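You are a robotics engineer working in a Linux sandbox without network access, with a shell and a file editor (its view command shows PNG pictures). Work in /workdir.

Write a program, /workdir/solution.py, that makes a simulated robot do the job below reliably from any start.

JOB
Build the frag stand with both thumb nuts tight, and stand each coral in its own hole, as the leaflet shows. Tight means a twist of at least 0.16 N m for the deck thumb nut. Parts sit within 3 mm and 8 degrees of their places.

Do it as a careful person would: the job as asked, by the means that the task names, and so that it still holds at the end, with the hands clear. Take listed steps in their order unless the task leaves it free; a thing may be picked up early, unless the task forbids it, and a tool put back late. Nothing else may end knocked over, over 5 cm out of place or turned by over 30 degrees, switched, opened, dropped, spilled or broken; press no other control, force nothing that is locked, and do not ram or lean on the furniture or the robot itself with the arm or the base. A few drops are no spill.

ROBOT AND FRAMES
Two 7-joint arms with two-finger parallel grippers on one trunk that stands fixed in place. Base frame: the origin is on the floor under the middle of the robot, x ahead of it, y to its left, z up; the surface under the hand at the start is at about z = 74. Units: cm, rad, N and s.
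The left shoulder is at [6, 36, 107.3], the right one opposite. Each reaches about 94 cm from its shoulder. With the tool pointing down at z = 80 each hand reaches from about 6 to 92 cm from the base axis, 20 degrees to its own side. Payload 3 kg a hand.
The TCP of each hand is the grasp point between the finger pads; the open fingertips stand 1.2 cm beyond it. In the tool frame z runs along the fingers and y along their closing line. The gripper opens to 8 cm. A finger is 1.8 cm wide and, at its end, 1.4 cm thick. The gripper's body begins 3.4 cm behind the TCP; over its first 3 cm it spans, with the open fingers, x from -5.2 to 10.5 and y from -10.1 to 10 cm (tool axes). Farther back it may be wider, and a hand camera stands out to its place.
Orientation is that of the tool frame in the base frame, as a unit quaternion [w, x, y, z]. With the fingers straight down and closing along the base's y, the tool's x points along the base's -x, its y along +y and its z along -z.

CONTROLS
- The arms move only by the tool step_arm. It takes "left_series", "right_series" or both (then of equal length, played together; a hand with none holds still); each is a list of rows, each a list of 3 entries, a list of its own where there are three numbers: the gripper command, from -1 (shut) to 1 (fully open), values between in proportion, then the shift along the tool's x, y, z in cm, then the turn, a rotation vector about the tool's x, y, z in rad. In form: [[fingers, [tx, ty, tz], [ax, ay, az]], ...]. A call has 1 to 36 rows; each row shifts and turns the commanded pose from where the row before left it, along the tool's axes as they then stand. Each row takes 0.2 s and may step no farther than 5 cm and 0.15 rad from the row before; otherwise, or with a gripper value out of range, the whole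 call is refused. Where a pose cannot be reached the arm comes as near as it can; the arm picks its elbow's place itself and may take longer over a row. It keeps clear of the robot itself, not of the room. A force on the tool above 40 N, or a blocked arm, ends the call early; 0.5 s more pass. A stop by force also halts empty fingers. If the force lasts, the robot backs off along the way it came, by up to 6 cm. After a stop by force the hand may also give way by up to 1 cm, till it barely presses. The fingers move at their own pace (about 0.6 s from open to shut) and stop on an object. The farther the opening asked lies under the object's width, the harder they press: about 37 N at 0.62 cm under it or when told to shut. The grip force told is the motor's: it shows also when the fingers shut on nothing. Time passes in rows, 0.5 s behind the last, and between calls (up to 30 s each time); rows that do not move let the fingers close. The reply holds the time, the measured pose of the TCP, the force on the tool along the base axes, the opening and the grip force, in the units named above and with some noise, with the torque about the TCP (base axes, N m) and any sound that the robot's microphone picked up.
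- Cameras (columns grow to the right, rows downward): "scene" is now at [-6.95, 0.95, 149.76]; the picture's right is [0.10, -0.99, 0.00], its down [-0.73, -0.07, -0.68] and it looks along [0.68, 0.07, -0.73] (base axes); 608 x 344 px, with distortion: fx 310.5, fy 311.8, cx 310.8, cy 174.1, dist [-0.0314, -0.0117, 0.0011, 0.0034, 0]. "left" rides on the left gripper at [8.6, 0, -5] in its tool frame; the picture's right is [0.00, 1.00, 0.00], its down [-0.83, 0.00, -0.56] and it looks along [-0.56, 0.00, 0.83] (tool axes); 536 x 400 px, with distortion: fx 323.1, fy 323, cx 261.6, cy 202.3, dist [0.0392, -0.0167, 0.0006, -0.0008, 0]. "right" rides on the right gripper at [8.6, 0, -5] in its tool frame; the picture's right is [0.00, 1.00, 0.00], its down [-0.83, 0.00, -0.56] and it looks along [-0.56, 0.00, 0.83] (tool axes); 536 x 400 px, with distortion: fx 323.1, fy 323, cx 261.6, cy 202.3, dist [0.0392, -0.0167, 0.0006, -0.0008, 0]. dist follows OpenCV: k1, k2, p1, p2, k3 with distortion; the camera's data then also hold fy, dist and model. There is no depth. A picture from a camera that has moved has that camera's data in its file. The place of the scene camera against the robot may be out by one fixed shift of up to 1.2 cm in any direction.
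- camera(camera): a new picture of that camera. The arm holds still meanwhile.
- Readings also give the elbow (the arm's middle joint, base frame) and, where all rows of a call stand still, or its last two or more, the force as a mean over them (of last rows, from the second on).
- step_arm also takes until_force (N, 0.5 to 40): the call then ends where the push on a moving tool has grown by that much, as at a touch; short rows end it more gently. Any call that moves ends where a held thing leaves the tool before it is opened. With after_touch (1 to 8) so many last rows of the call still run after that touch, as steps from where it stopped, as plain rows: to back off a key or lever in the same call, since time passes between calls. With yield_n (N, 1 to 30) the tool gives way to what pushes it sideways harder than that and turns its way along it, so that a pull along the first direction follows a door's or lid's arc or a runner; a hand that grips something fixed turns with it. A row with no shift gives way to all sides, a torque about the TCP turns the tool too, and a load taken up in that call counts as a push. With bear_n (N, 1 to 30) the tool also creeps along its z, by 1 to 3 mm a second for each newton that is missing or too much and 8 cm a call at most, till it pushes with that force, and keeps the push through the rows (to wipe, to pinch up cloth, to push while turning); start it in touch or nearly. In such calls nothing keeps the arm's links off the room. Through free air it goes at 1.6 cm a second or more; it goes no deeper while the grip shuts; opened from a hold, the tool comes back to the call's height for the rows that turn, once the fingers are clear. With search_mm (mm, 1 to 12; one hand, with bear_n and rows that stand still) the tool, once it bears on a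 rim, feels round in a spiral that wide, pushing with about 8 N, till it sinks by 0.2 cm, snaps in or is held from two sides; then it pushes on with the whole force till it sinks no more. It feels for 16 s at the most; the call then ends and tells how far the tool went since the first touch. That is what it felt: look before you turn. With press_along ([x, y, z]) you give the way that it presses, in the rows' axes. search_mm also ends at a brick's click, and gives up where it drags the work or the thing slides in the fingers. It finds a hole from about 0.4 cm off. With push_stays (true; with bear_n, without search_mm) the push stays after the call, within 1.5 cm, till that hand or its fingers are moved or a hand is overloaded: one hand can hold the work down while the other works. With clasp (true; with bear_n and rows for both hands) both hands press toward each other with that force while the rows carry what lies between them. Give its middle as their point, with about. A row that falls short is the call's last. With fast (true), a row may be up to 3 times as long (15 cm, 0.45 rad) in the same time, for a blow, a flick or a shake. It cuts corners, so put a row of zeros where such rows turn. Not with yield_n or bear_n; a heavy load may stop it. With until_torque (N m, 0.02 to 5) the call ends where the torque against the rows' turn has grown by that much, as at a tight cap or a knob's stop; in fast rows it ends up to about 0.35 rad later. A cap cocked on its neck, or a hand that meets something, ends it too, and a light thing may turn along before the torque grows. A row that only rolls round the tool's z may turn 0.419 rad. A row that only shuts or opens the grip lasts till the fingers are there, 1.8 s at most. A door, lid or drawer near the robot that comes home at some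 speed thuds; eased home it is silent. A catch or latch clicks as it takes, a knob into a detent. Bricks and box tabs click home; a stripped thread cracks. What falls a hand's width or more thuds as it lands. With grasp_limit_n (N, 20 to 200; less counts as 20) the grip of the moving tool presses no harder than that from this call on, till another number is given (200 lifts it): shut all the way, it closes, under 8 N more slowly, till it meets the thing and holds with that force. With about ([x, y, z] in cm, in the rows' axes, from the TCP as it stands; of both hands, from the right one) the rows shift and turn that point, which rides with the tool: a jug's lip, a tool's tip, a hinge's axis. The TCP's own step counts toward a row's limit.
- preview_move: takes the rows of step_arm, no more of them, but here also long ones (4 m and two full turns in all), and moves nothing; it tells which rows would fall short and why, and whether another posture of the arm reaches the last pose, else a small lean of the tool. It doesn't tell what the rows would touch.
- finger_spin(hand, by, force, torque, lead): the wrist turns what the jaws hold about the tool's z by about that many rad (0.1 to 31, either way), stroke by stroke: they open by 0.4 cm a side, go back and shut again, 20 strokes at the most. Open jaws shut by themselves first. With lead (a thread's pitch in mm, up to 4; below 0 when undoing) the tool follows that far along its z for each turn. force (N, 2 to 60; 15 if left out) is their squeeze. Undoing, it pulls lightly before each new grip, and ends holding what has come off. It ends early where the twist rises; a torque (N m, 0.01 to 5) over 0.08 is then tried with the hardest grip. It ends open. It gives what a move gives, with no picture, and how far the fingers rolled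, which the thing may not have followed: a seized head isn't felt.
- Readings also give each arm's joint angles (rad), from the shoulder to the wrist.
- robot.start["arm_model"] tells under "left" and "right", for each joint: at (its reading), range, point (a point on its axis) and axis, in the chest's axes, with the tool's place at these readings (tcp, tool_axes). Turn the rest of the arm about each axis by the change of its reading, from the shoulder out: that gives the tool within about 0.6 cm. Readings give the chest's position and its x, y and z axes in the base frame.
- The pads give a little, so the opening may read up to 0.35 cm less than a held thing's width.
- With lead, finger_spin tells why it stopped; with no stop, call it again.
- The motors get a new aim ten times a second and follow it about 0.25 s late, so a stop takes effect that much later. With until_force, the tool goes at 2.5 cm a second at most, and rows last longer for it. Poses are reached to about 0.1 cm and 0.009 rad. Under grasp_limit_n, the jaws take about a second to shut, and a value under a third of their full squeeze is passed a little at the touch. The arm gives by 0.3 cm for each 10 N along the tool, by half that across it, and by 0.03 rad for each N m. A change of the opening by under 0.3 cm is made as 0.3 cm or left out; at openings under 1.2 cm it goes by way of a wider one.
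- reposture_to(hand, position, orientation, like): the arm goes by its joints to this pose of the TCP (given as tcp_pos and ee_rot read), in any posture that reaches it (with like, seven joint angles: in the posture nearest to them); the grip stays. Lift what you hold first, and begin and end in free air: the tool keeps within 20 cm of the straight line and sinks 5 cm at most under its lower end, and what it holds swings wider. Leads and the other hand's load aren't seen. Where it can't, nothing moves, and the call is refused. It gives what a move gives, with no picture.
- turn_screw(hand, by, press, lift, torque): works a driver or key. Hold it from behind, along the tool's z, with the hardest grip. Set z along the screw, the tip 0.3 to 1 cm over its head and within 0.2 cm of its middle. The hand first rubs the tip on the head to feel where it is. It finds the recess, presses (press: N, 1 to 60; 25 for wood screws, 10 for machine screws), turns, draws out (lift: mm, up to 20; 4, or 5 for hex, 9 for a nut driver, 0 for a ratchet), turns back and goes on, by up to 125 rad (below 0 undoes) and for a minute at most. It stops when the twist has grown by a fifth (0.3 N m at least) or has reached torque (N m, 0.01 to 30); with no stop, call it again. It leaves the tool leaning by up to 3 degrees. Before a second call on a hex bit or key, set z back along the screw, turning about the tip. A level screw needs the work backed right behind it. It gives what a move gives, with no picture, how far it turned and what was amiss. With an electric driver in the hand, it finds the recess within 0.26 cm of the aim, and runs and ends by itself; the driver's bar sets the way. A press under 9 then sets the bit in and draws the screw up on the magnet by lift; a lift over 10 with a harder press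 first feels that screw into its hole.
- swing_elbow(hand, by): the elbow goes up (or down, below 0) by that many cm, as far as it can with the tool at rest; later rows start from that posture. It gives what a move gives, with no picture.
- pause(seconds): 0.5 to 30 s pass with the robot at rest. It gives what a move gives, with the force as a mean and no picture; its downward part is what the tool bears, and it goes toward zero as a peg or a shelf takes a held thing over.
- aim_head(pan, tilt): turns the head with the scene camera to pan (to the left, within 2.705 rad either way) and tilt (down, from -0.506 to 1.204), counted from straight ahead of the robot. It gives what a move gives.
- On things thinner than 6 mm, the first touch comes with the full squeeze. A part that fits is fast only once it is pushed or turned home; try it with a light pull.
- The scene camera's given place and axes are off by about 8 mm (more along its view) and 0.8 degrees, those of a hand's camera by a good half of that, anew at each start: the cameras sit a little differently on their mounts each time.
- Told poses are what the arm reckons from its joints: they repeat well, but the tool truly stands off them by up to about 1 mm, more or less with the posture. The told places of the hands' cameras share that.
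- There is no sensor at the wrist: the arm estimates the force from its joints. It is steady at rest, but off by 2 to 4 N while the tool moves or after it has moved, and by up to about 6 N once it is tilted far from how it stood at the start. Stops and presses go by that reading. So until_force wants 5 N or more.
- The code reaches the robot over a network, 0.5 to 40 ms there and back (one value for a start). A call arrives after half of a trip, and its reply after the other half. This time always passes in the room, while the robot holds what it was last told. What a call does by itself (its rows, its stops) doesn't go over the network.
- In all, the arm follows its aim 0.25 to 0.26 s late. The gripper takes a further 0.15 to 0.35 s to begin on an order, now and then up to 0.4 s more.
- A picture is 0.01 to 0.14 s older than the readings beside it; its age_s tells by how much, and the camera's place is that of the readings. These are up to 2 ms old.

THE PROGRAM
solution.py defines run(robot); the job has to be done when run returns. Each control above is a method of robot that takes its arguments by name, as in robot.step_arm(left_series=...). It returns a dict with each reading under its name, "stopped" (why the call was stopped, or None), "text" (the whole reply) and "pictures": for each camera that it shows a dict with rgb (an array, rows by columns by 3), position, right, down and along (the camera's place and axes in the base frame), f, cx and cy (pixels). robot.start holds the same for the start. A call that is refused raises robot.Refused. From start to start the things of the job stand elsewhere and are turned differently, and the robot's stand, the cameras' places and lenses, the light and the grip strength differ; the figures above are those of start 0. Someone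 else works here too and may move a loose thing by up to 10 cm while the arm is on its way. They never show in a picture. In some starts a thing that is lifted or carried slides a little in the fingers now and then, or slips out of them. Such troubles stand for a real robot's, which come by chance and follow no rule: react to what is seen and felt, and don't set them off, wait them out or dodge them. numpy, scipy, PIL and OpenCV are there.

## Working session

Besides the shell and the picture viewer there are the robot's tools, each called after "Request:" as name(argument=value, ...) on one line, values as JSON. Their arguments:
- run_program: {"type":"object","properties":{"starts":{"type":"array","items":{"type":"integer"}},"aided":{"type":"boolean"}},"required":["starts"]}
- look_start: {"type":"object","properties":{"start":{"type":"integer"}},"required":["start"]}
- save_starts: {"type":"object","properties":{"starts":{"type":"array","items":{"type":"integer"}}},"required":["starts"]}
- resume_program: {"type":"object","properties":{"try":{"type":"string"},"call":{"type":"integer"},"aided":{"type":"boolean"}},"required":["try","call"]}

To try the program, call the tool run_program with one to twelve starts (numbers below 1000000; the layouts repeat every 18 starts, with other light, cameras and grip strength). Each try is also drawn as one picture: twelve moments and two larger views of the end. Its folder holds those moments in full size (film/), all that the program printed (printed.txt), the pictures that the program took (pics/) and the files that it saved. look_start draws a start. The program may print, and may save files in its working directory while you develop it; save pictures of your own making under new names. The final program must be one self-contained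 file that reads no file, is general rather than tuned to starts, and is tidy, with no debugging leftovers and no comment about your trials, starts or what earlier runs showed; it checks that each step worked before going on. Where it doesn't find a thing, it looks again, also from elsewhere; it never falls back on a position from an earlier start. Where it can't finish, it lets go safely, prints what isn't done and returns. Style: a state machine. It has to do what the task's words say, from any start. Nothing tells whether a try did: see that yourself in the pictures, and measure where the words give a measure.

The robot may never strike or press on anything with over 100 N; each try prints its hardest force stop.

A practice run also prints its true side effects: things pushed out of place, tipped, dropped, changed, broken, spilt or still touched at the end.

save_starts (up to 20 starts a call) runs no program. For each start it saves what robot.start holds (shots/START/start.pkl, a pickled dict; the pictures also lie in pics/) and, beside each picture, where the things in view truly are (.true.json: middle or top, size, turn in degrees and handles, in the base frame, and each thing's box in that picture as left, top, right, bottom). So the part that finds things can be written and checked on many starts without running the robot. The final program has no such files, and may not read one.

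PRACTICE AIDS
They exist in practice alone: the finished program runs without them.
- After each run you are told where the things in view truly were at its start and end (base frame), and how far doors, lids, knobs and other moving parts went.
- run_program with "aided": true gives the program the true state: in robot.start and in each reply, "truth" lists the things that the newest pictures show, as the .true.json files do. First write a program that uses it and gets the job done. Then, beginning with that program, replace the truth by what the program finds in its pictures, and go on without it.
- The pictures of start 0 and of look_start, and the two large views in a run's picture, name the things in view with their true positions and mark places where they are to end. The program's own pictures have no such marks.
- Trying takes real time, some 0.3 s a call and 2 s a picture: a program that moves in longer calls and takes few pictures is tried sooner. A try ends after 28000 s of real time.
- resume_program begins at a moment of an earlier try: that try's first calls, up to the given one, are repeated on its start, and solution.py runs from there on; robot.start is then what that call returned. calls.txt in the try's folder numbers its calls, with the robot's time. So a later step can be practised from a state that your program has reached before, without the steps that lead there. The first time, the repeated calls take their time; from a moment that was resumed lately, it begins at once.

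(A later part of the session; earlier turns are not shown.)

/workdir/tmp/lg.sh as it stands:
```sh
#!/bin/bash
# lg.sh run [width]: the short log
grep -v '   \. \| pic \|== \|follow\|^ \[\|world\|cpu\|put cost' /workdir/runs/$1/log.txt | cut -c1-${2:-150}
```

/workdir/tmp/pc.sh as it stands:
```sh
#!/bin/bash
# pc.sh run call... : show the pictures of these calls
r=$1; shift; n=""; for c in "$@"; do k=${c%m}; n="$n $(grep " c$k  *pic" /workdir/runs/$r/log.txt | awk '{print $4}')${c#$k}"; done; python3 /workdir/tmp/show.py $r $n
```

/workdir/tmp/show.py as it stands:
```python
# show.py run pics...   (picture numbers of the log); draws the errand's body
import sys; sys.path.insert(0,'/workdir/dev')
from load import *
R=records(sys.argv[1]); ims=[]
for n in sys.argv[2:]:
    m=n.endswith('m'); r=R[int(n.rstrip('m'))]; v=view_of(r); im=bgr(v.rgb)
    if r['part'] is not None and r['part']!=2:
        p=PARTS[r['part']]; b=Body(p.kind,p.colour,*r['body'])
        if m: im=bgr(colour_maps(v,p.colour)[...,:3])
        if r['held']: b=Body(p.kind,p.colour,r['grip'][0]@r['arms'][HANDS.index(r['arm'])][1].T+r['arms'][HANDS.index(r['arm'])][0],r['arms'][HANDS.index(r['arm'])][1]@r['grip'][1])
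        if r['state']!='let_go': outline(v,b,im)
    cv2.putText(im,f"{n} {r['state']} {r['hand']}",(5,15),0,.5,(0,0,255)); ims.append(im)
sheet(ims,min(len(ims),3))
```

```bash
cd /workdir && grep ' c12[3-7] \| c28[3-8] \| c43[0-4] \| c45[4-7] \| c47[2-9] \| c48[0-9] ' runs/024_start87/log.txt | cut -c1-330; grep 'world' runs/024_start87/log.txt | head -1 | cut -c1-900; ls runs/024_start87
```

```text
 187.3 c123    . step l n5 p[61.79, 20.66, 80.34] f[0.3, 0.3, 0.1] tz0.02 w3.75 q7 2.063 el129 {'until_force': 10.0}  
 188.2 c124    . step l n2 p[61.84, 20.63, 84.83] f[0.2, 0.4, -0.1] tz0.04 w3.75 q7 2.046 el131   
 188.2 c125    pic 40 left
 188.2 c125    follow [67.66 17.88  0.59] share [0.67, 0.67] None
 188.2 c125    placed score 0.95 err [ 0.03 -0.08  0.  ] tilt 0/0
 188.2 c125 == choose yellow dome coral
 188.2 c125    plan black spacer left lean 0 cost 0.2 open 3.75 at [47.64 -6.71 74.  ] tilt 0 home
 188.2 c125    cpu 4
 188.2 c125 == approach black spacer
 193.7 c126    . step l n7 p[57.78, 12.97, 84.74] f[1.0, -0.7, 1.1] tz0.06 w3.75 q7 2.077 el131   
 193.7 c126 !! TROUBLE approach the left arm fell short score 0.95 share [0.67, 0.67]
 193.7 c126 == recover black spacer
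 196.4 c127    . step l n11 p[57.81, 12.98, 90.01] f[1.2, 2.1, -1.6] tz0.03 w3.75 q7 2.023 el134 {'until_force': 12.0}  
 196.4 c127 == survey 
 434.0 c283    . step l n14 p[38.06, 49.93, 107.9] f[-0.4, -1.2, -0.4] tz0.23 w3.63 q7 0.105 el132   
 438.5 c284    . step r n20 p[67.01, -48.75, 82.76] f[0.1, -0.3, -1.0] tz0.12 w3.98 q7 -2.471 el124   
 438.5 c285    pic 77 right
 438.5 c285    sight shift 1.18 score 0.95 err [ -3.91 -52.88  -7.75] tilt 0/0
 438.5 c285 == choose blue nut
 438.5 c285    plan blue nut right lean 0 cost 0.0 open 4.0 at [ 65.89 -49.08  74.  ] tilt 0 home
 438.5 c285 == approach blue nut
 439.6 c286    . step r n2 p[65.95, -49.14, 82.76] f[0.0, -0.6, 0.6] tz0.16 w3.98 q7 -2.307 el125   
 439.6 c287    pic 78 right
 439.6 c287 !! TROUBLE approach the blue nut is not where it was score 0.0 share [0.67, 0.67]
 439.6 c287 == recover blue nut
 443.0 c288    . step r n14 p[65.9, -49.14, 89.79] f[2.0, 2.0, -1.5] tz-0.04 w3.98 q7 -2.374 el129 {'until_force': 12.0}  
 443.0 c288 == survey 
 668.9 c430    . step l n1 p[59.04, 30.97, 77.24] f[0.1, 0.8, -0.3] tz0.15 w2.85 q7 0.08 el126   
 670.2 c431    . step l n4 p[59.02, 30.97, 79.21] f[1.1, 0.3, -0.7] tz-0.04 w2.85 q7 0.056 el127 {'until_force': 12.0}  
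 671.1 c432    . step l n2 p[59.01, 30.92, 84.19] f[1.3, 1.0, -0.9] tz0.06 w2.85 q7 -0.014 el130   
 671.1 c432 == carry pink branch coral
 674.7 c433    . step l n16 p[67.09, -1.35, 94.25] f[1.0, 1.6, -0.3] tz0.09 w2.85 q7 -0.168 el113   
 674.7 c433 !! TROUBLE carry the left arm fell short score 0.87 share [0.68, 0.69]
 674.7 c433 == recover pink branch coral
 674.7 c433 == carry pink branch coral
 677.3 c434    . step l n6 p[61.94, 14.7, 84.6] f[0.8, 1.7, -0.3] tz0.0 w2.85 q7 0.59 el111   
 677.3 c434    put cost 0.0 open 3.75
 677.3 c434 == line_up pink branch coral
 697.4 c454    . step l n4 p[62.01, 14.92, 79.99] f[1.6, 1.2, -1.0] tz0.02 w2.85 q7 1.398 el112 {'until_force': 12.0}  
 698.3 c455    . step l n2 p[62.0, 14.93, 85.03] f[0.9, 0.7, -1.1] tz-0.01 w2.85 q7 1.375 el115   
 698.3 c455 == carry pink branch coral
 701.0 c456    . step l n15 p[66.76, -0.97, 94.98] f[1.2, 2.4, -0.1] tz0.11 w2.85 q7 1.899 el114   
 701.0 c456 !! TROUBLE carry the left arm fell short score 0.91 share [0.71, 0.71]
 701.0 c456 == recover pink branch coral
 701.0 c456 == carry pink branch coral
 703.4 c457    . step l n5 p[61.95, 14.74, 84.72] f[1.9, 2.5, -0.6] tz0.0 w2.85 q7 1.377 el110   
 703.4 c457    put cost 0.0 open 3.75
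 703.4 c457 == line_up pink branch coral
 723.4 c472    pic 121 right
 723.4 c472    sight shift 0.05 score 0.87 err [-0.15  0.11  0.  ] tilt 0/0
 724.3 c473    . step r n1 p[61.63, 15.02, 79.41] f[0.0, -0.4, 1.7] tz0.15 w4.46 q7 -2.072 el112   
 725.6 c474    . step r n4 p[61.62, 15.06, 77.92] f[1.1, -0.3, 1.1] tz0.15 w4.46 q7 -2.07 el111 {'until_force': 8.0}  
 727.2 c475    . step r n1 p[61.63, 15.06, 77.92] f[-0.5, -1.2, 2.0] tz0.15 w2.85 q7 -2.079 el111   
 728.5 c476    . step r n4 p[61.61, 15.05, 79.98] f[0.4, -0.3, -1.6] tz0.11 w2.85 q7 -2.08 el112 {'until_force': 12.0}  
 729.4 c477    . step r n2 p[61.56, 14.99, 84.86] f[-0.5, 0.6, 0.2] tz0.04 w2.69 q7 -2.079 el115   
 729.4 c477 == carry pink branch coral
 732.8 c478    . step r n14 p[69.25, -9.53, 89.85] f[0.5, -0.1, 1.5] tz0.1 w2.16 q7 -1.691 el120   
 732.8 c478 !! TROUBLE carry the right hand does not hold the pink branch coral as it should score 0.87 share [0.64, 0.64]
 732.8 c478 == recover pink branch coral
 732.8 c478 == carry pink branch coral
 736.2 c479    . step r n14 p[62.56, -38.07, 84.44] f[-0.8, -0.4, 1.1] tz-0.04 w2.14 q7 -2.285 el124   
 736.2 c479    put cost 0.0 open 3.06
 736.2 c479 == line_up pink branch coral
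 737.0 c480    . step r n1 p[62.56, -38.06, 84.45] f[-0.6, -1.0, 0.8] tz-0.04 w2.14 q7 -2.283 el124   
 737.0 c481    pic 122 right
 737.0 c481    follow [ 68.32 -34.98   0.66] share [0.72, 0.72] None
 737.0 c481    load share 0.30 moved [-0.46 -0.26  0.25] [0.17 0.04] toolerr [-0.17  0.22 -0.92] tilt 10/19
 738.0 c482    . step r n2 p[62.42, -37.9, 81.99] f[1.9, -1.4, -0.9] tz0.04 w2.14 q7 -2.171 el120   
 738.0 c483    pic 123 right
 738.0 c483    follow [ 68.31 -34.91   0.67] share [0.59, 0.59] None
 738.0 c483    load share 0.46 moved [ 0.05 -0.15 -0.06] [-0.01  0.  ] toolerr [-0.13  0.16 -0.98] tilt 0/19
 739.2 c484    . step r n3 p[62.32, -37.75, 80.46] f[-1.1, -0.5, 2.6] tz0.1 w1.54 q7 -2.176 el120   
 739.9 c485    . step r n1 p[62.33, -37.78, 80.47] f[-2.1, -1.0, 6.5] tz0.21 w1.54 q7 -2.18 el120   
 740.6 c486    . step r n1 p[62.33, -37.78, 80.47] f[-2.7, 0.3, 9.5] tz0.23 w1.54 q7 -2.185 el120   
 741.3 c487    . step r n1 p[62.33, -37.78, 80.47] f[-2.7, 0.2, 9.2] tz0.23 w1.54 q7 -2.185 el120   
 741.3 c487 == set_down pink branch coral
 742.3 c488    . step r n14 p[62.22, -37.74, 80.44] f[-0.6, -2.7, 1.0] tz0.03 w1.54 q7 -2.185 el120 {'until_force': 5.0} stopped in row 2 (right hand): TOUCH 
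 742.3 c488 !! TROUBLE set_down the right hand does not hold the pink branch coral as it should score 0.87 share [0.59, 0.59]
 742.3 c488 == recover pink branch coral
 745.6 c489    . step r n14 p[62.21, -37.74, 87.35] f[1.4, -0.5, -1.3] tz-0.1 w1.54 q7 -2.15 el123 {'until_force': 12.0}  
 745.6 c489 == carry pink branch coral
  40.2 c34    world Scenery(base=Plate(x=(66.00744679910457), y=(-9.628482258069338), yaw=(-1.6110854168756708), top=77.0), deck=Plate(x=(54.751411140641814), y=(-8.998744002476341), yaw=(-1.5424230001346868), top=76.6), racks=[Plate(x=(67.68104625289774), y=(17.869609115726963), yaw=(0.010285259365225601), top=76.4), Plate(x=(68.21044444915589), y=(-35.05843400570597), yaw=(0.011365772545462668), top=76.4)], leaflet=Plate(x=(88.18940368783234), y=(-1.992641353732961), yaw=(-1.7392099171332212), top=101.0), rest=Plate(x=(54.751411140641814), y=(-8.998744002476341), yaw=(-1.5424230001346868), top=75.8)) done 0 mounts [array([ 0.19,  0.41,  0.78,  0.57,  0.65, -0.19]), array([-0.47,  0.58, -0.31,  0.28, -0.48, -1.12])] 
calls.txt
film
film.png
log.txt
pics
printed.txt
solution.py
views.pkl
```

```bash
cd /workdir && bash tmp/lg.sh 024_start85 150 | grep -v 'sight shift\|placed\|   nut' | awk '/load share/{ if ($0 ~ /toolerr/ && n++%2==1) next } {print}' | sed -n '1,200p' | cut -c1-140 | grep -v 'height -\?0\.[0-3]'; sed -n '125,128p;432,435p' runs/024_start87/calls.txt | cut -c1-400
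```

```text
  42.1 c34    plan black spacer right lean 0 cost 0.1 open 3.75 at [45.   -0.37 74.  ] tilt 0 home
  76.6 c46    load share 0.68 moved [-0.06 -0.03 -0.  ] [0.01 0.  ] toolerr [-0.07 -0.06 -0.02] tilt 0/0
  89.5 c54    plan black spacer left lean 0 cost 0.3 open 3.75 at [71.18 18.07 74.  ] tilt 0 home
 105.9 c67    load share 0.50 moved [-0.07  0.01 -0.04] [0.01 0.  ] toolerr [-0.    0.01 -0.01] tilt 1/1
 118.9 c75    plan white deck left lean 0 cost 0.5 open 6.6 at [51.26  0.36 75.8 ] tilt 0 home
 129.3 c87    load share 0.52 moved [ 0.08  0.04 -0.04] [-0.  0.] toolerr [ 0.1  -0.   -0.05] tilt 0/0
 138.2 c95    plan blue nut right lean 0 cost 1.4 open 3.3 at [ 55.65 -27.96  74.  ] tilt 0 home
 154.2 c108    load share 0.61 moved [-0.06 -0.05 -0.01] [ 0.01 -0.  ] toolerr [ 37.66  10.46 -13.77] tilt 1/0
 280.1 c165    plan blue nut left lean 0 cost 0.2 open 4.0 at [77.6  19.11 74.  ] tilt 0 home
 295.7 c178    load share 0.68 moved [-0.02  0.01  0.03] [-0.01 -0.  ] toolerr [0.   0.02 0.06] tilt 1/0
 573.4 c245    plan purple branch coral right lean 0 cost 0.2 open 4.45 at [ 77.28 -15.57  74.  ] tilt 0 home
 589.2 c258    load share 0.64 moved [0.04 0.02 0.  ] [-0.01  0.  ] toolerr [-0.06  0.01 -0.02] tilt 0/0
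 599.7 c268    plan green branch coral right lean 0 cost 0.1 open 4.45 at [ 52.3  -18.27  74.  ] tilt 0 home
 612.2 c280    load share 0.68 moved [-0.03  0.   -0.04] [0. 0.] toolerr [-0.17  0.04 -0.06] tilt 0/0
 621.0 c288    plan pink branch coral left lean 0 cost 0.2 open 4.45 at [51.96 39.14 74.  ] tilt 0 home
 638.7 c302    load share 0.51 moved [-0.01  0.04 -0.07] [ 0.01 -0.  ] toolerr [-0.09  0.01 -0.08] tilt 1/0
 649.8 c313    plan blue branch coral right lean 0 cost 0.3 open 4.45 at [80.41 -8.8  74.  ] tilt 0 home
 668.8 c327    load share 0.60 moved [ 0.02 -0.04  0.01] [-0.  0.] toolerr [-0.13 -0.05  0.  ] tilt 0/0
 677.7 c335    plan yellow branch coral right lean 0 cost 0.0 open 4.45 at [ 80.5  -35.47  74.  ] tilt 0 home
 694.5 c347    load share 0.55 moved [ 0.03 -0.02  0.01] [-0.01  0.  ] toolerr [-0.09  0.08 -0.04] tilt 1/0
 703.5 c355    plan red dome coral left lean 0 cost 0.5 open 4.45 at [64.44 39.67 74.  ] tilt 0 home
 724.0 c369    load share 0.59 moved [-0.03 -0.03  0.01] [0. 0.] toolerr [-0.07  0.    0.03] tilt 0/0
 734.5 c378    plan green polyp coral left lean 0 cost 2.4 open 4.45 at [77.09  0.1  74.  ] tilt 0 home
 746.4 c390    load share 0.65 moved [-0.01  0.   -0.05] [ 0. -0.] toolerr [-0.03 -0.01 -0.03] tilt 0/0
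 759.1 c399    plan teal dome coral left lean -20 cost 3.0 open 4.45 at [48.31 32.72 74.  ] tilt 0 home
 776.4 c411    load share 0.52 moved [-0.04  0.01 -0.04] [-0.  0.] toolerr [-0.02  0.04 -0.03] tilt 1/0
 787.8 c421    plan orange polyp coral left lean -10 cost 2.5 open 4.45 at [81.28 38.96 74.  ] tilt 0 home
 800.9 c431 !! TROUBLE carry the left arm was stopped: stopped in row 7 (left hand): the held thing left the tool; the commanded pose is now
 827.0 c458    plan orange polyp coral left lean -110 cost 0.3 open 2.68 at [77.87 27.5  76.02] tilt 101 MEET
 859.1 c473    load share 0.48 moved [-0.03  0.04 -0.01] [-0.  0.] toolerr [-0.17  0.02  0.  ] tilt 54/52
 877.6 c484    load share 0.58 moved [-0.07  0.01  0.04] [ 0.01 -0.  ] toolerr [-0.06 -0.06 -0.09] tilt 0/0
 886.2 c491    plan orange polyp coral left lean 0 cost 2.9 open 4.45 at [58.33 23.04 74.8 ] tilt 0 home
 907.9 c507    load share 0.65 moved [-0.01 -0.01  0.04] [-0. -0.] toolerr [-0.06 -0.04 -0.06] tilt 0/0
 919.3 c514    plan yellow dome coral right lean -10 cost 3.1 open 4.45 at [ 51.33 -34.15  74.  ] tilt 0 home
 945.7 c530    load share 0.66 moved [0.02 0.01 0.05] [-0. -0.] toolerr [-0.13  0.03  0.09] tilt 0/0
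 956.1 c537    plan purple polyp coral left lean -20 cost 1.3 open 4.45 at [46.93 25.95 74.  ] tilt 0 home
 980.4 c553    load share 0.59 moved [-0.01  0.03 -0.04] [-0.   -0.01] toolerr [-0.12  0.02 -0.08] tilt 0/1
1000.4 c556    height 1.71 -> back_off
1024.1 c565    height 1.67 -> back_off
1025.7 c568    load share 0.61 moved [ 0.01 -0.03 -0.01] [ 0. -0.] toolerr [-0.06  0.01 -0.04] tilt 0/1
1046.5 c572    height 1.69 -> back_off
1047.4 c573 !! TROUBLE back_off the purple polyp coral does not go into its place score 0.86 share [0.34, 0.32]
1054.4 c579    load share 0.46 moved [ 0.03 -0.04 -0.03] [-0.01  0.  ] toolerr [-0.    0.03 -0.15] tilt 0/0
1062.5 c585    plan purple polyp coral left lean -20 cost 1.0 open 4.45 at [58.31 23.07 74.8 ] tilt 0 home
1075.9 c599    load share 0.63 moved [-0.01  0.   -0.04] [ 0. -0.] toolerr [-0.05 -0.01 -0.11] tilt 0/0
1096.3 c603    height 1.72 -> back_off
1118.9 c610    height 1.67 -> back_off
1120.5 c613    load share 0.66 moved [-0.02 -0.03 -0.03] [0. 0.] toolerr [-0.07  0.03 -0.1 ] tilt 0/1
1140.5 c616    height 1.69 -> back_off
1141.4 c617 !! TROUBLE back_off the purple polyp coral does not go into its place score 0.9 share [0.34, 0.36]
1148.2 c623    load share 0.54 moved [ 0.01  0.03 -0.02] [-0.  0.] toolerr [-0.04  0.06 -0.08] tilt 0/0
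1155.9 c629    plan purple polyp coral left lean -10 cost 1.4 open 4.45 at [58.35 23.1  74.8 ] tilt 0 home
1169.0 c643    load share 0.61 moved [-0.03 -0.02 -0.01] [ 0.01 -0.  ] toolerr [-0.04  0.03 -0.07] tilt 0/0
1188.9 c646    height 1.68 -> back_off
1212.8 c655    height 1.67 -> back_off
1214.6 c658    load share 0.63 moved [-0.01  0.01 -0.03] [-0. -0.] toolerr [-0.01 -0.03 -0.05] tilt 0/0
1235.1 c662    height 1.70 -> back_off
1236.0 c663 !! TROUBLE back_off the purple polyp coral does not go into its place score 0.91 share [0.55, 0.56]
1244.2 c669    load share 0.64 moved [-0.01  0.01  0.  ] [-0.  0.] toolerr [-0.1   0.03 -0.01] tilt 0/0
1253.9 c677    plan purple polyp coral left lean 0 cost 1.9 open 4.45 at [58.34 23.08 74.8 ] tilt 0 home
1267.1 c691    load share 0.64 moved [-0.01 -0.02  0.  ] [-0. -0.] toolerr [-0.05 -0.04 -0.03] tilt 0/0
1286.9 c694    height 1.63 -> back_off
1308.8 c700    height 1.64 -> back_off
1310.4 c703    load share 0.64 moved [0.   0.01 0.02] [-0.01  0.  ] toolerr [-0.12 -0.01  0.02] tilt 0/0
1331.6 c708    height 1.60 -> back_off
1332.7 c709 !! TROUBLE back_off the purple polyp coral does not go into its place score 0.91 share [0.53, 0.52]
1339.1 c715    load share 0.64 moved [ 0.   -0.02  0.06] [-0. -0.] toolerr [-0.08 -0.01  0.05] tilt 0/0
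1346.9 c721    plan purple polyp coral left lean 0 cost 2.0 open 4.45 at [58.33 23.1  74.8 ] tilt 0 home
1360.0 c735    load share 0.61 moved [-0.01  0.    0.03] [-0.  0.] toolerr [-0.1   0.01 -0.03] tilt 0/0
1380.6 c739    height 1.62 -> back_off
1402.4 c745    height 1.62 -> back_off
1404.0 c748    load share 0.62 moved [-0.02  0.02 -0.02] [ 0. -0.] toolerr [-0.11  0.03 -0.03] tilt 0/1
1424.6 c752    height 1.65 -> back_off
1425.6 c753 !! TROUBLE back_off the purple polyp coral does not go into its place score 0.91 share [0.5, 0.5]
1432.2 c759    load share 0.54 moved [-0.02 -0.    0.01] [ 0. -0.] toolerr [-0.11 -0.02 -0.02] tilt 0/0
1440.0 c765    plan purple polyp coral left lean 20 cost 2.0 open 4.45 at [58.31 23.07 74.8 ] tilt 0 home
1457.1 c779    load share 0.69 moved [ 0.01  0.01 -0.04] [0. 0.] toolerr [-0.04  0.04 -0.04] tilt 0/0
1477.2 c782    height 1.62 -> back_off
125 188.2 s camera
126 193.7 s step_arm
127 196.4 s step_arm
128 199.2 s step_arm
432 671.1 s step_arm
433 674.7 s step_arm
434 677.3 s step_arm
435 678.8 s step_arm
```

```bash
cd /workdir && grep 'follow\|plan\|height\|TROUBLE' runs/024_start85/log.txt | awk '$1>690' | cut -c1-150 | grep -v '\[6[0-9]\.[0-9]* *2[0-9]\.' | head -60; tail -30 runs/024_start85/log.txt | cut -c1-200 | grep -v '   \. \|pic'
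```

```text
 694.5 c347    follow [63.22 -2.8  93.67] share [0.53, 0.53] (array([0.02, 0.  ]), 94.0)
 695.6 c349    follow [63.28 -2.75 93.84] share [0.65, 0.65] (array([0.08, 0.05]), 94.0)
 700.0 c351    height 0.00 -> let_go
 703.5 c355    follow [63.23 -2.82 93.81] share [0.5, 0.5] (array([ 0.03, -0.02]), 94.0)
 703.5 c355    plan red dome coral left lean 0 cost 0.5 open 4.45 at [64.44 39.67 74.  ] tilt 0 home
 724.0 c369    follow [63.25 -2.74 93.57] share [0.49, 0.2] (array([0.05, 0.06]), 94.0)
 725.0 c371    follow [63.24 -2.71 93.62] share [0.49, 0.48] (array([0.04, 0.09]), 94.0)
 731.0 c374    height -0.04 -> let_go
 734.5 c378    follow [63.23 -2.75 93.42] share [0.49, 0.48] (array([0.03, 0.05]), 94.0)
 734.5 c378    plan green polyp coral left lean 0 cost 2.4 open 4.45 at [77.09  0.1  74.  ] tilt 0 home
 746.4 c390    follow [63.24 -2.75 93.75] share [0.52, 0.51] (array([0.04, 0.05]), 94.0)
 747.4 c392    follow [63.3  -2.73 93.45] share [0.58, 0.58] (array([0.1 , 0.07]), 94.0)
 755.5 c395    height 0.01 -> let_go
 759.1 c399    follow [63.25 -2.71 93.73] share [0.57, 0.59] (array([ 0.05, -0.01]), 94.0)
 759.1 c399    plan teal dome coral left lean -20 cost 3.0 open 4.45 at [48.31 32.72 74.  ] tilt 0 home
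 776.4 c411    follow [63.27 -2.71 93.64] share [0.47, 0.48] (array([ 0.07, -0.01]), 94.0)
 777.4 c413    follow [63.31 -2.71 93.57] share [0.43, 0.4] (array([ 0.11, -0.01]), 94.0)
 784.2 c417    height 0.02 -> let_go
 787.8 c421    follow [63.32 -2.69 93.77] share [0.5, 0.51] (array([0.12, 0.01]), 94.0)
 787.8 c421    plan orange polyp coral left lean -10 cost 2.5 open 4.45 at [81.28 38.96 74.  ] tilt 0 home
 800.9 c431 !! TROUBLE carry the left arm was stopped: stopped in row 7 (left hand): the held thing left the tool; the commanded pose is now the measu
 827.0 c458    plan orange polyp coral left lean -110 cost 0.3 open 2.68 at [77.87 27.5  76.02] tilt 101 MEET
 882.4 c487    height 0.05 -> let_go
 886.2 c491    plan orange polyp coral left lean 0 cost 2.9 open 4.45 at [58.33 23.04 74.8 ] tilt 0 home
 906.8 c505    follow [63.23 -2.75 93.9 ] share [0.32, 0.26] (array([ 0.03, -0.05]), 94.0)
 907.9 c507    follow [63.24 -2.73 93.58] share [0.59, 0.59] (array([ 0.04, -0.03]), 94.0)
 915.7 c510    height -0.00 -> let_go
 919.3 c514    follow [63.31 -2.77 94.31] share [0.44, 0.29] (array([ 0.11, -0.07]), 94.0)
 919.3 c514    plan yellow dome coral right lean -10 cost 3.1 open 4.45 at [ 51.33 -34.15  74.  ] tilt 0 home
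 944.6 c528    follow [63.18 -2.76 93.88] share [0.6, 0.61] (array([-0.02, -0.06]), 94.0)
 945.7 c530    follow [63.22 -2.75 93.88] share [0.62, 0.62] (array([ 0.02, -0.05]), 94.0)
 952.1 c533    height -0.04 -> let_go
 956.1 c537    follow [63.2  -2.79 93.9 ] share [0.52, 0.52] (array([0.  , 0.01]), 94.0)
 956.1 c537    plan purple polyp coral left lean -20 cost 1.3 open 4.45 at [46.93 25.95 74.  ] tilt 0 home
 979.2 c551    follow [64.31 -2.33 93.72] share [0.29, 0.34] (array([1.11, 0.47]), 94.0)
 980.4 c553    follow [64.72 -1.92 93.69] share [0.13, 0.36] (array([1.52, 0.88]), 94.0)
1000.4 c556    height 1.71 -> back_off
1002.0 c559    follow [64.84 -1.9  93.65] share [0.35, 0.35] (array([1.64, 0.9 ]), 94.0)
1024.1 c565    height 1.67 -> back_off
1025.7 c568    follow [64.86 -1.9  93.64] share [0.34, 0.32] (array([1.66, 0.9 ]), 94.0)
1046.5 c572    height 1.69 -> back_off
1047.4 c573 !! TROUBLE back_off the purple polyp coral does not go into its place score 0.86 share [0.34, 0.32]
1058.7 c581    height 0.09 -> let_go
1062.5 c585    plan purple polyp coral left lean -20 cost 1.0 open 4.45 at [58.31 23.07 74.8 ] tilt 0 home
1074.8 c597    follow [64.58 -2.12 93.75] share [0.35, 0.34] (array([1.38, 0.68]), 94.0)
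1075.9 c599    follow [64.76 -1.96 93.73] share [0.35, 0.35] (array([1.56, 0.84]), 94.0)
1096.3 c603    height 1.72 -> back_off
1098.3 c606    follow [64.81 -1.9  93.67] share [0.35, 0.33] (array([1.61, 0.9 ]), 94.0)
1118.9 c610    height 1.67 -> back_off
1120.5 c613    follow [64.77 -1.9  93.66] share [0.34, 0.36] (array([1.57, 0.9 ]), 94.0)
1140.5 c616    height 1.69 -> back_off
1141.4 c617 !! TROUBLE back_off the purple polyp coral does not go into its place score 0.9 share [0.34, 0.36]
1152.6 c625    height 0.09 -> let_go
1155.9 c629    plan purple polyp coral left lean -10 cost 1.4 open 4.45 at [58.35 23.1  74.8 ] tilt 0 home
1167.9 c641    follow [64.63 -2.26 93.8 ] share [0.32, 0.32] (array([1.43, 0.54]), 94.0)
1169.0 c643    follow [64.82 -2.87 93.81] share [0.4, 0.51] (array([ 1.62, -0.07]), 94.0)
1188.9 c646    height 1.68 -> back_off
1190.7 c649    follow [64.84 -2.82 93.79] share [0.52, 0.52] (array([ 1.64, -0.02]), 94.0)
1212.8 c655    height 1.67 -> back_off
1214.6 c658    follow [64.86 -2.8  93.65] share [0.55, 0.56] (array([ 1.66, -0.  ]), 94.0)
1557.9 c856    world Scenery(base=Plate(x=(63.00572126695125), y=(-2.8032534422055555), yaw=(1.64906207464193), top=77.0), deck=Plate(x=(59.71582322873995), y=(-3.061266810412373), yaw=(1.649062074641
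 []
1557.9 c856    cpu 5
1557.9 c856 == finish 
```

```bash
cd /workdir && bash tmp/pc.sh 024_start85 530 551 553 599 643 779
```

```text
(no output)
```

View /workdir/tmp/a.png

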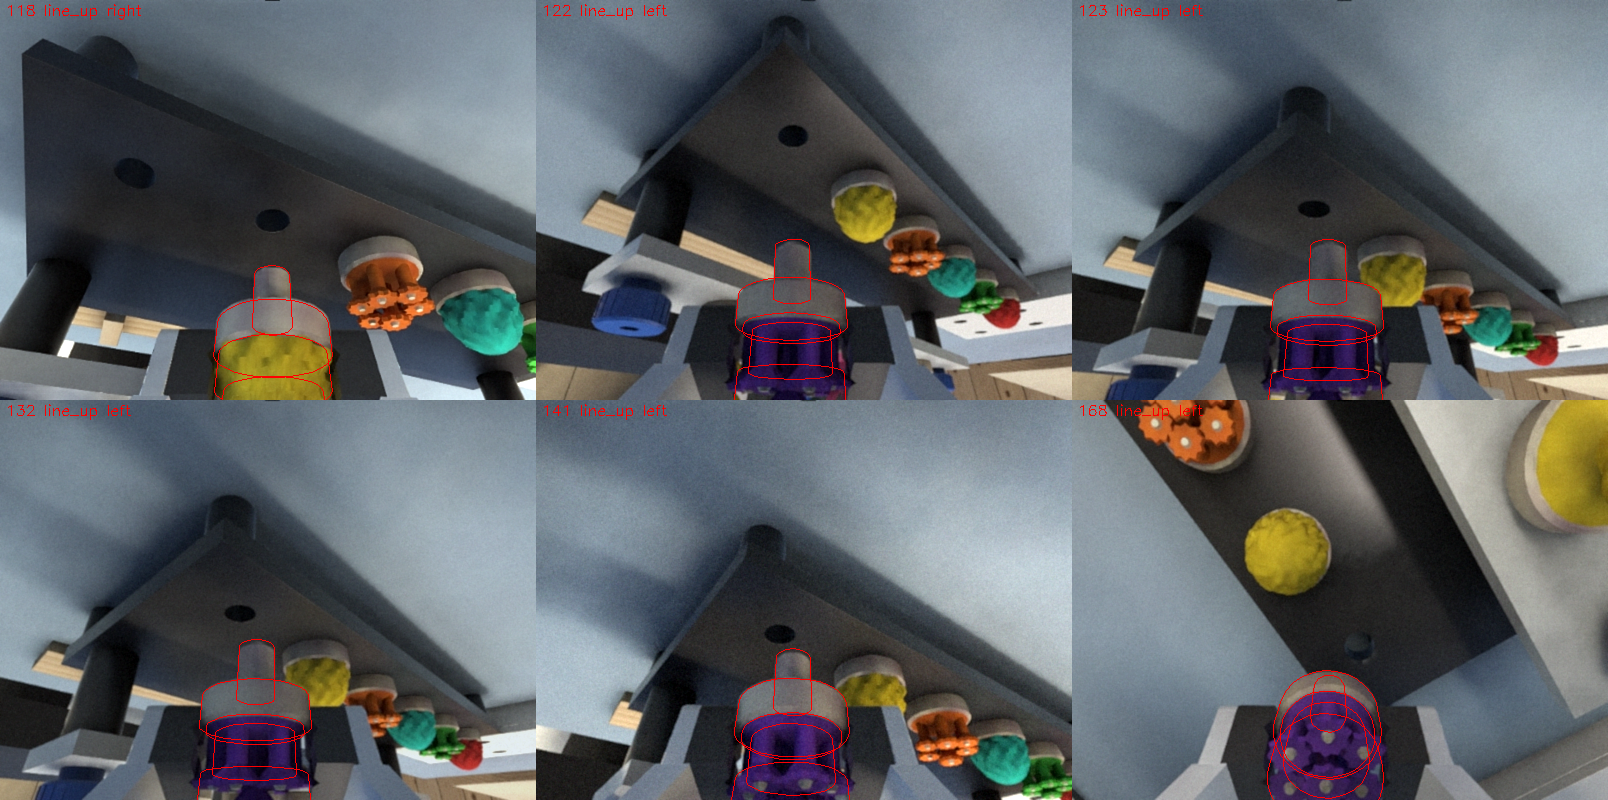

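```bash
cd /workdir && tail -75 runs/024_start84/log.txt | grep -v 'pic\|   \. ' | cut -c1-250; grep -B22 'does not stand' runs/024_start84/log.txt | cut -c1-200
```

```text
 998.2 c557    follow [ 62.78  10.73 -93.1 ] share [0.55, 0.55] (array([-0.42,  0.23]), -93.0)
 998.2 c557 !! TROUBLE let_go the purple polyp coral does not stand in its hole score 0.91 share [0.55, 0.55]
 998.2 c557 == recover purple polyp coral
1000.7 c558 == survey 
1065.9 c620    world Scenery(base=Plate(x=(62.78040028131303), y=(10.728620891234069), yaw=(-1.6249284998762494), top=77.0), deck=Plate(x=(66.07556647978875), y=(10.550071949979554), yaw=(-1.6249284998762494), top=81.8), racks=[Plate(x=(64.3039209627
 []
1065.9 c620    cpu 4
1065.9 c620 == finish 
 975.7 c544 == line_up purple polyp coral
 976.5 c545    . step r n1 p[58.74, -1.34, 85.24] f[0.0, 2.6, -0.1] tz0.09 w2.82 q7 -0.374 el131   
 976.5 c546    pic 111 right
 976.5 c546    follow [ 62.87  10.68 -91.27] share [0.29, 0.28] (array([-0.33,  0.18]), -93.0)
 976.5 c546    load share 0.63 moved [ 0.04 -0.04  0.24] [ 0.01 -0.  ] toolerr [-0.04 -0.1  -0.03] tilt 0/2
 977.5 c547    . step r n2 p[58.87, -1.26, 82.62] f[-0.4, 1.2, 1.5] tz0.11 w2.82 q7 -0.377 el130   
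 977.5 c548    pic 112 right
 977.5 c548    follow [ 62.6   10.83 -93.03] share [0.31, 0.44] (array([-0.6 ,  0.33]), -93.0)
 977.5 c548    load share 0.71 moved [0.01 0.01 0.01] [0. 0.] toolerr [-0.01  0.   -0.01] tilt 0/1
 978.8 c549    . step r n3 p[58.23, -1.07, 81.1] f[0.3, 1.4, 0.9] tz0.11 w2.82 q7 -0.377 el129   
 979.5 c550    . step r n1 p[58.12, -0.95, 81.11] f[0.8, 1.3, -0.3] tz0.1 w2.82 q7 -0.375 el129   
 980.3 c551    . step r n1 p[58.13, -1.03, 81.1] f[0.1, 2.8, 0.8] tz0.0 w2.82 q7 -0.375 el129   
 980.3 c551 == set_down purple polyp coral
 981.8 c552    . step r n14 p[58.15, -1.05, 80.56] f[-0.3, 1.0, 0.9] tz0.09 w2.82 q7 -0.377 el129 {'until_force': 5.0} stopped in row 5 (right hand): TOUCH 
 994.6 c553    . step r n4 p[58.72, -1.43, 78.97] f[-0.9, 0.2, 2.1] tz0.12 w2.82 q7 -0.386 el128 {'bear_n': 6, 'search_mm': 4} stopped in row 4 (right hand): it sank and bears again, or is held from t
 994.6 c553    height 0.06 -> let_go
 994.6 c553 == let_go purple polyp coral
 995.8 c554    . step r n1 p[58.72, -1.43, 78.96] f[-0.7, 0.6, 1.2] tz0.12 w3.81 q7 -0.386 el128   
 997.3 c555    . step r n5 p[58.74, -1.42, 81.44] f[-0.3, 1.4, -1.2] tz0.02 w3.81 q7 -0.37 el129 {'until_force': 10.0}  
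 998.2 c556    . step r n2 p[58.68, -1.35, 85.93] f[0.4, 0.9, -1.0] tz0.11 w3.81 q7 -0.337 el132   
 998.2 c557    pic 113 right
 998.2 c557    follow [ 62.78  10.73 -93.1 ] share [0.55, 0.55] (array([-0.42,  0.23]), -93.0)
 998.2 c557 !! TROUBLE let_go the purple polyp coral does not stand in its hole score 0.91 share [0.55, 0.55]
```

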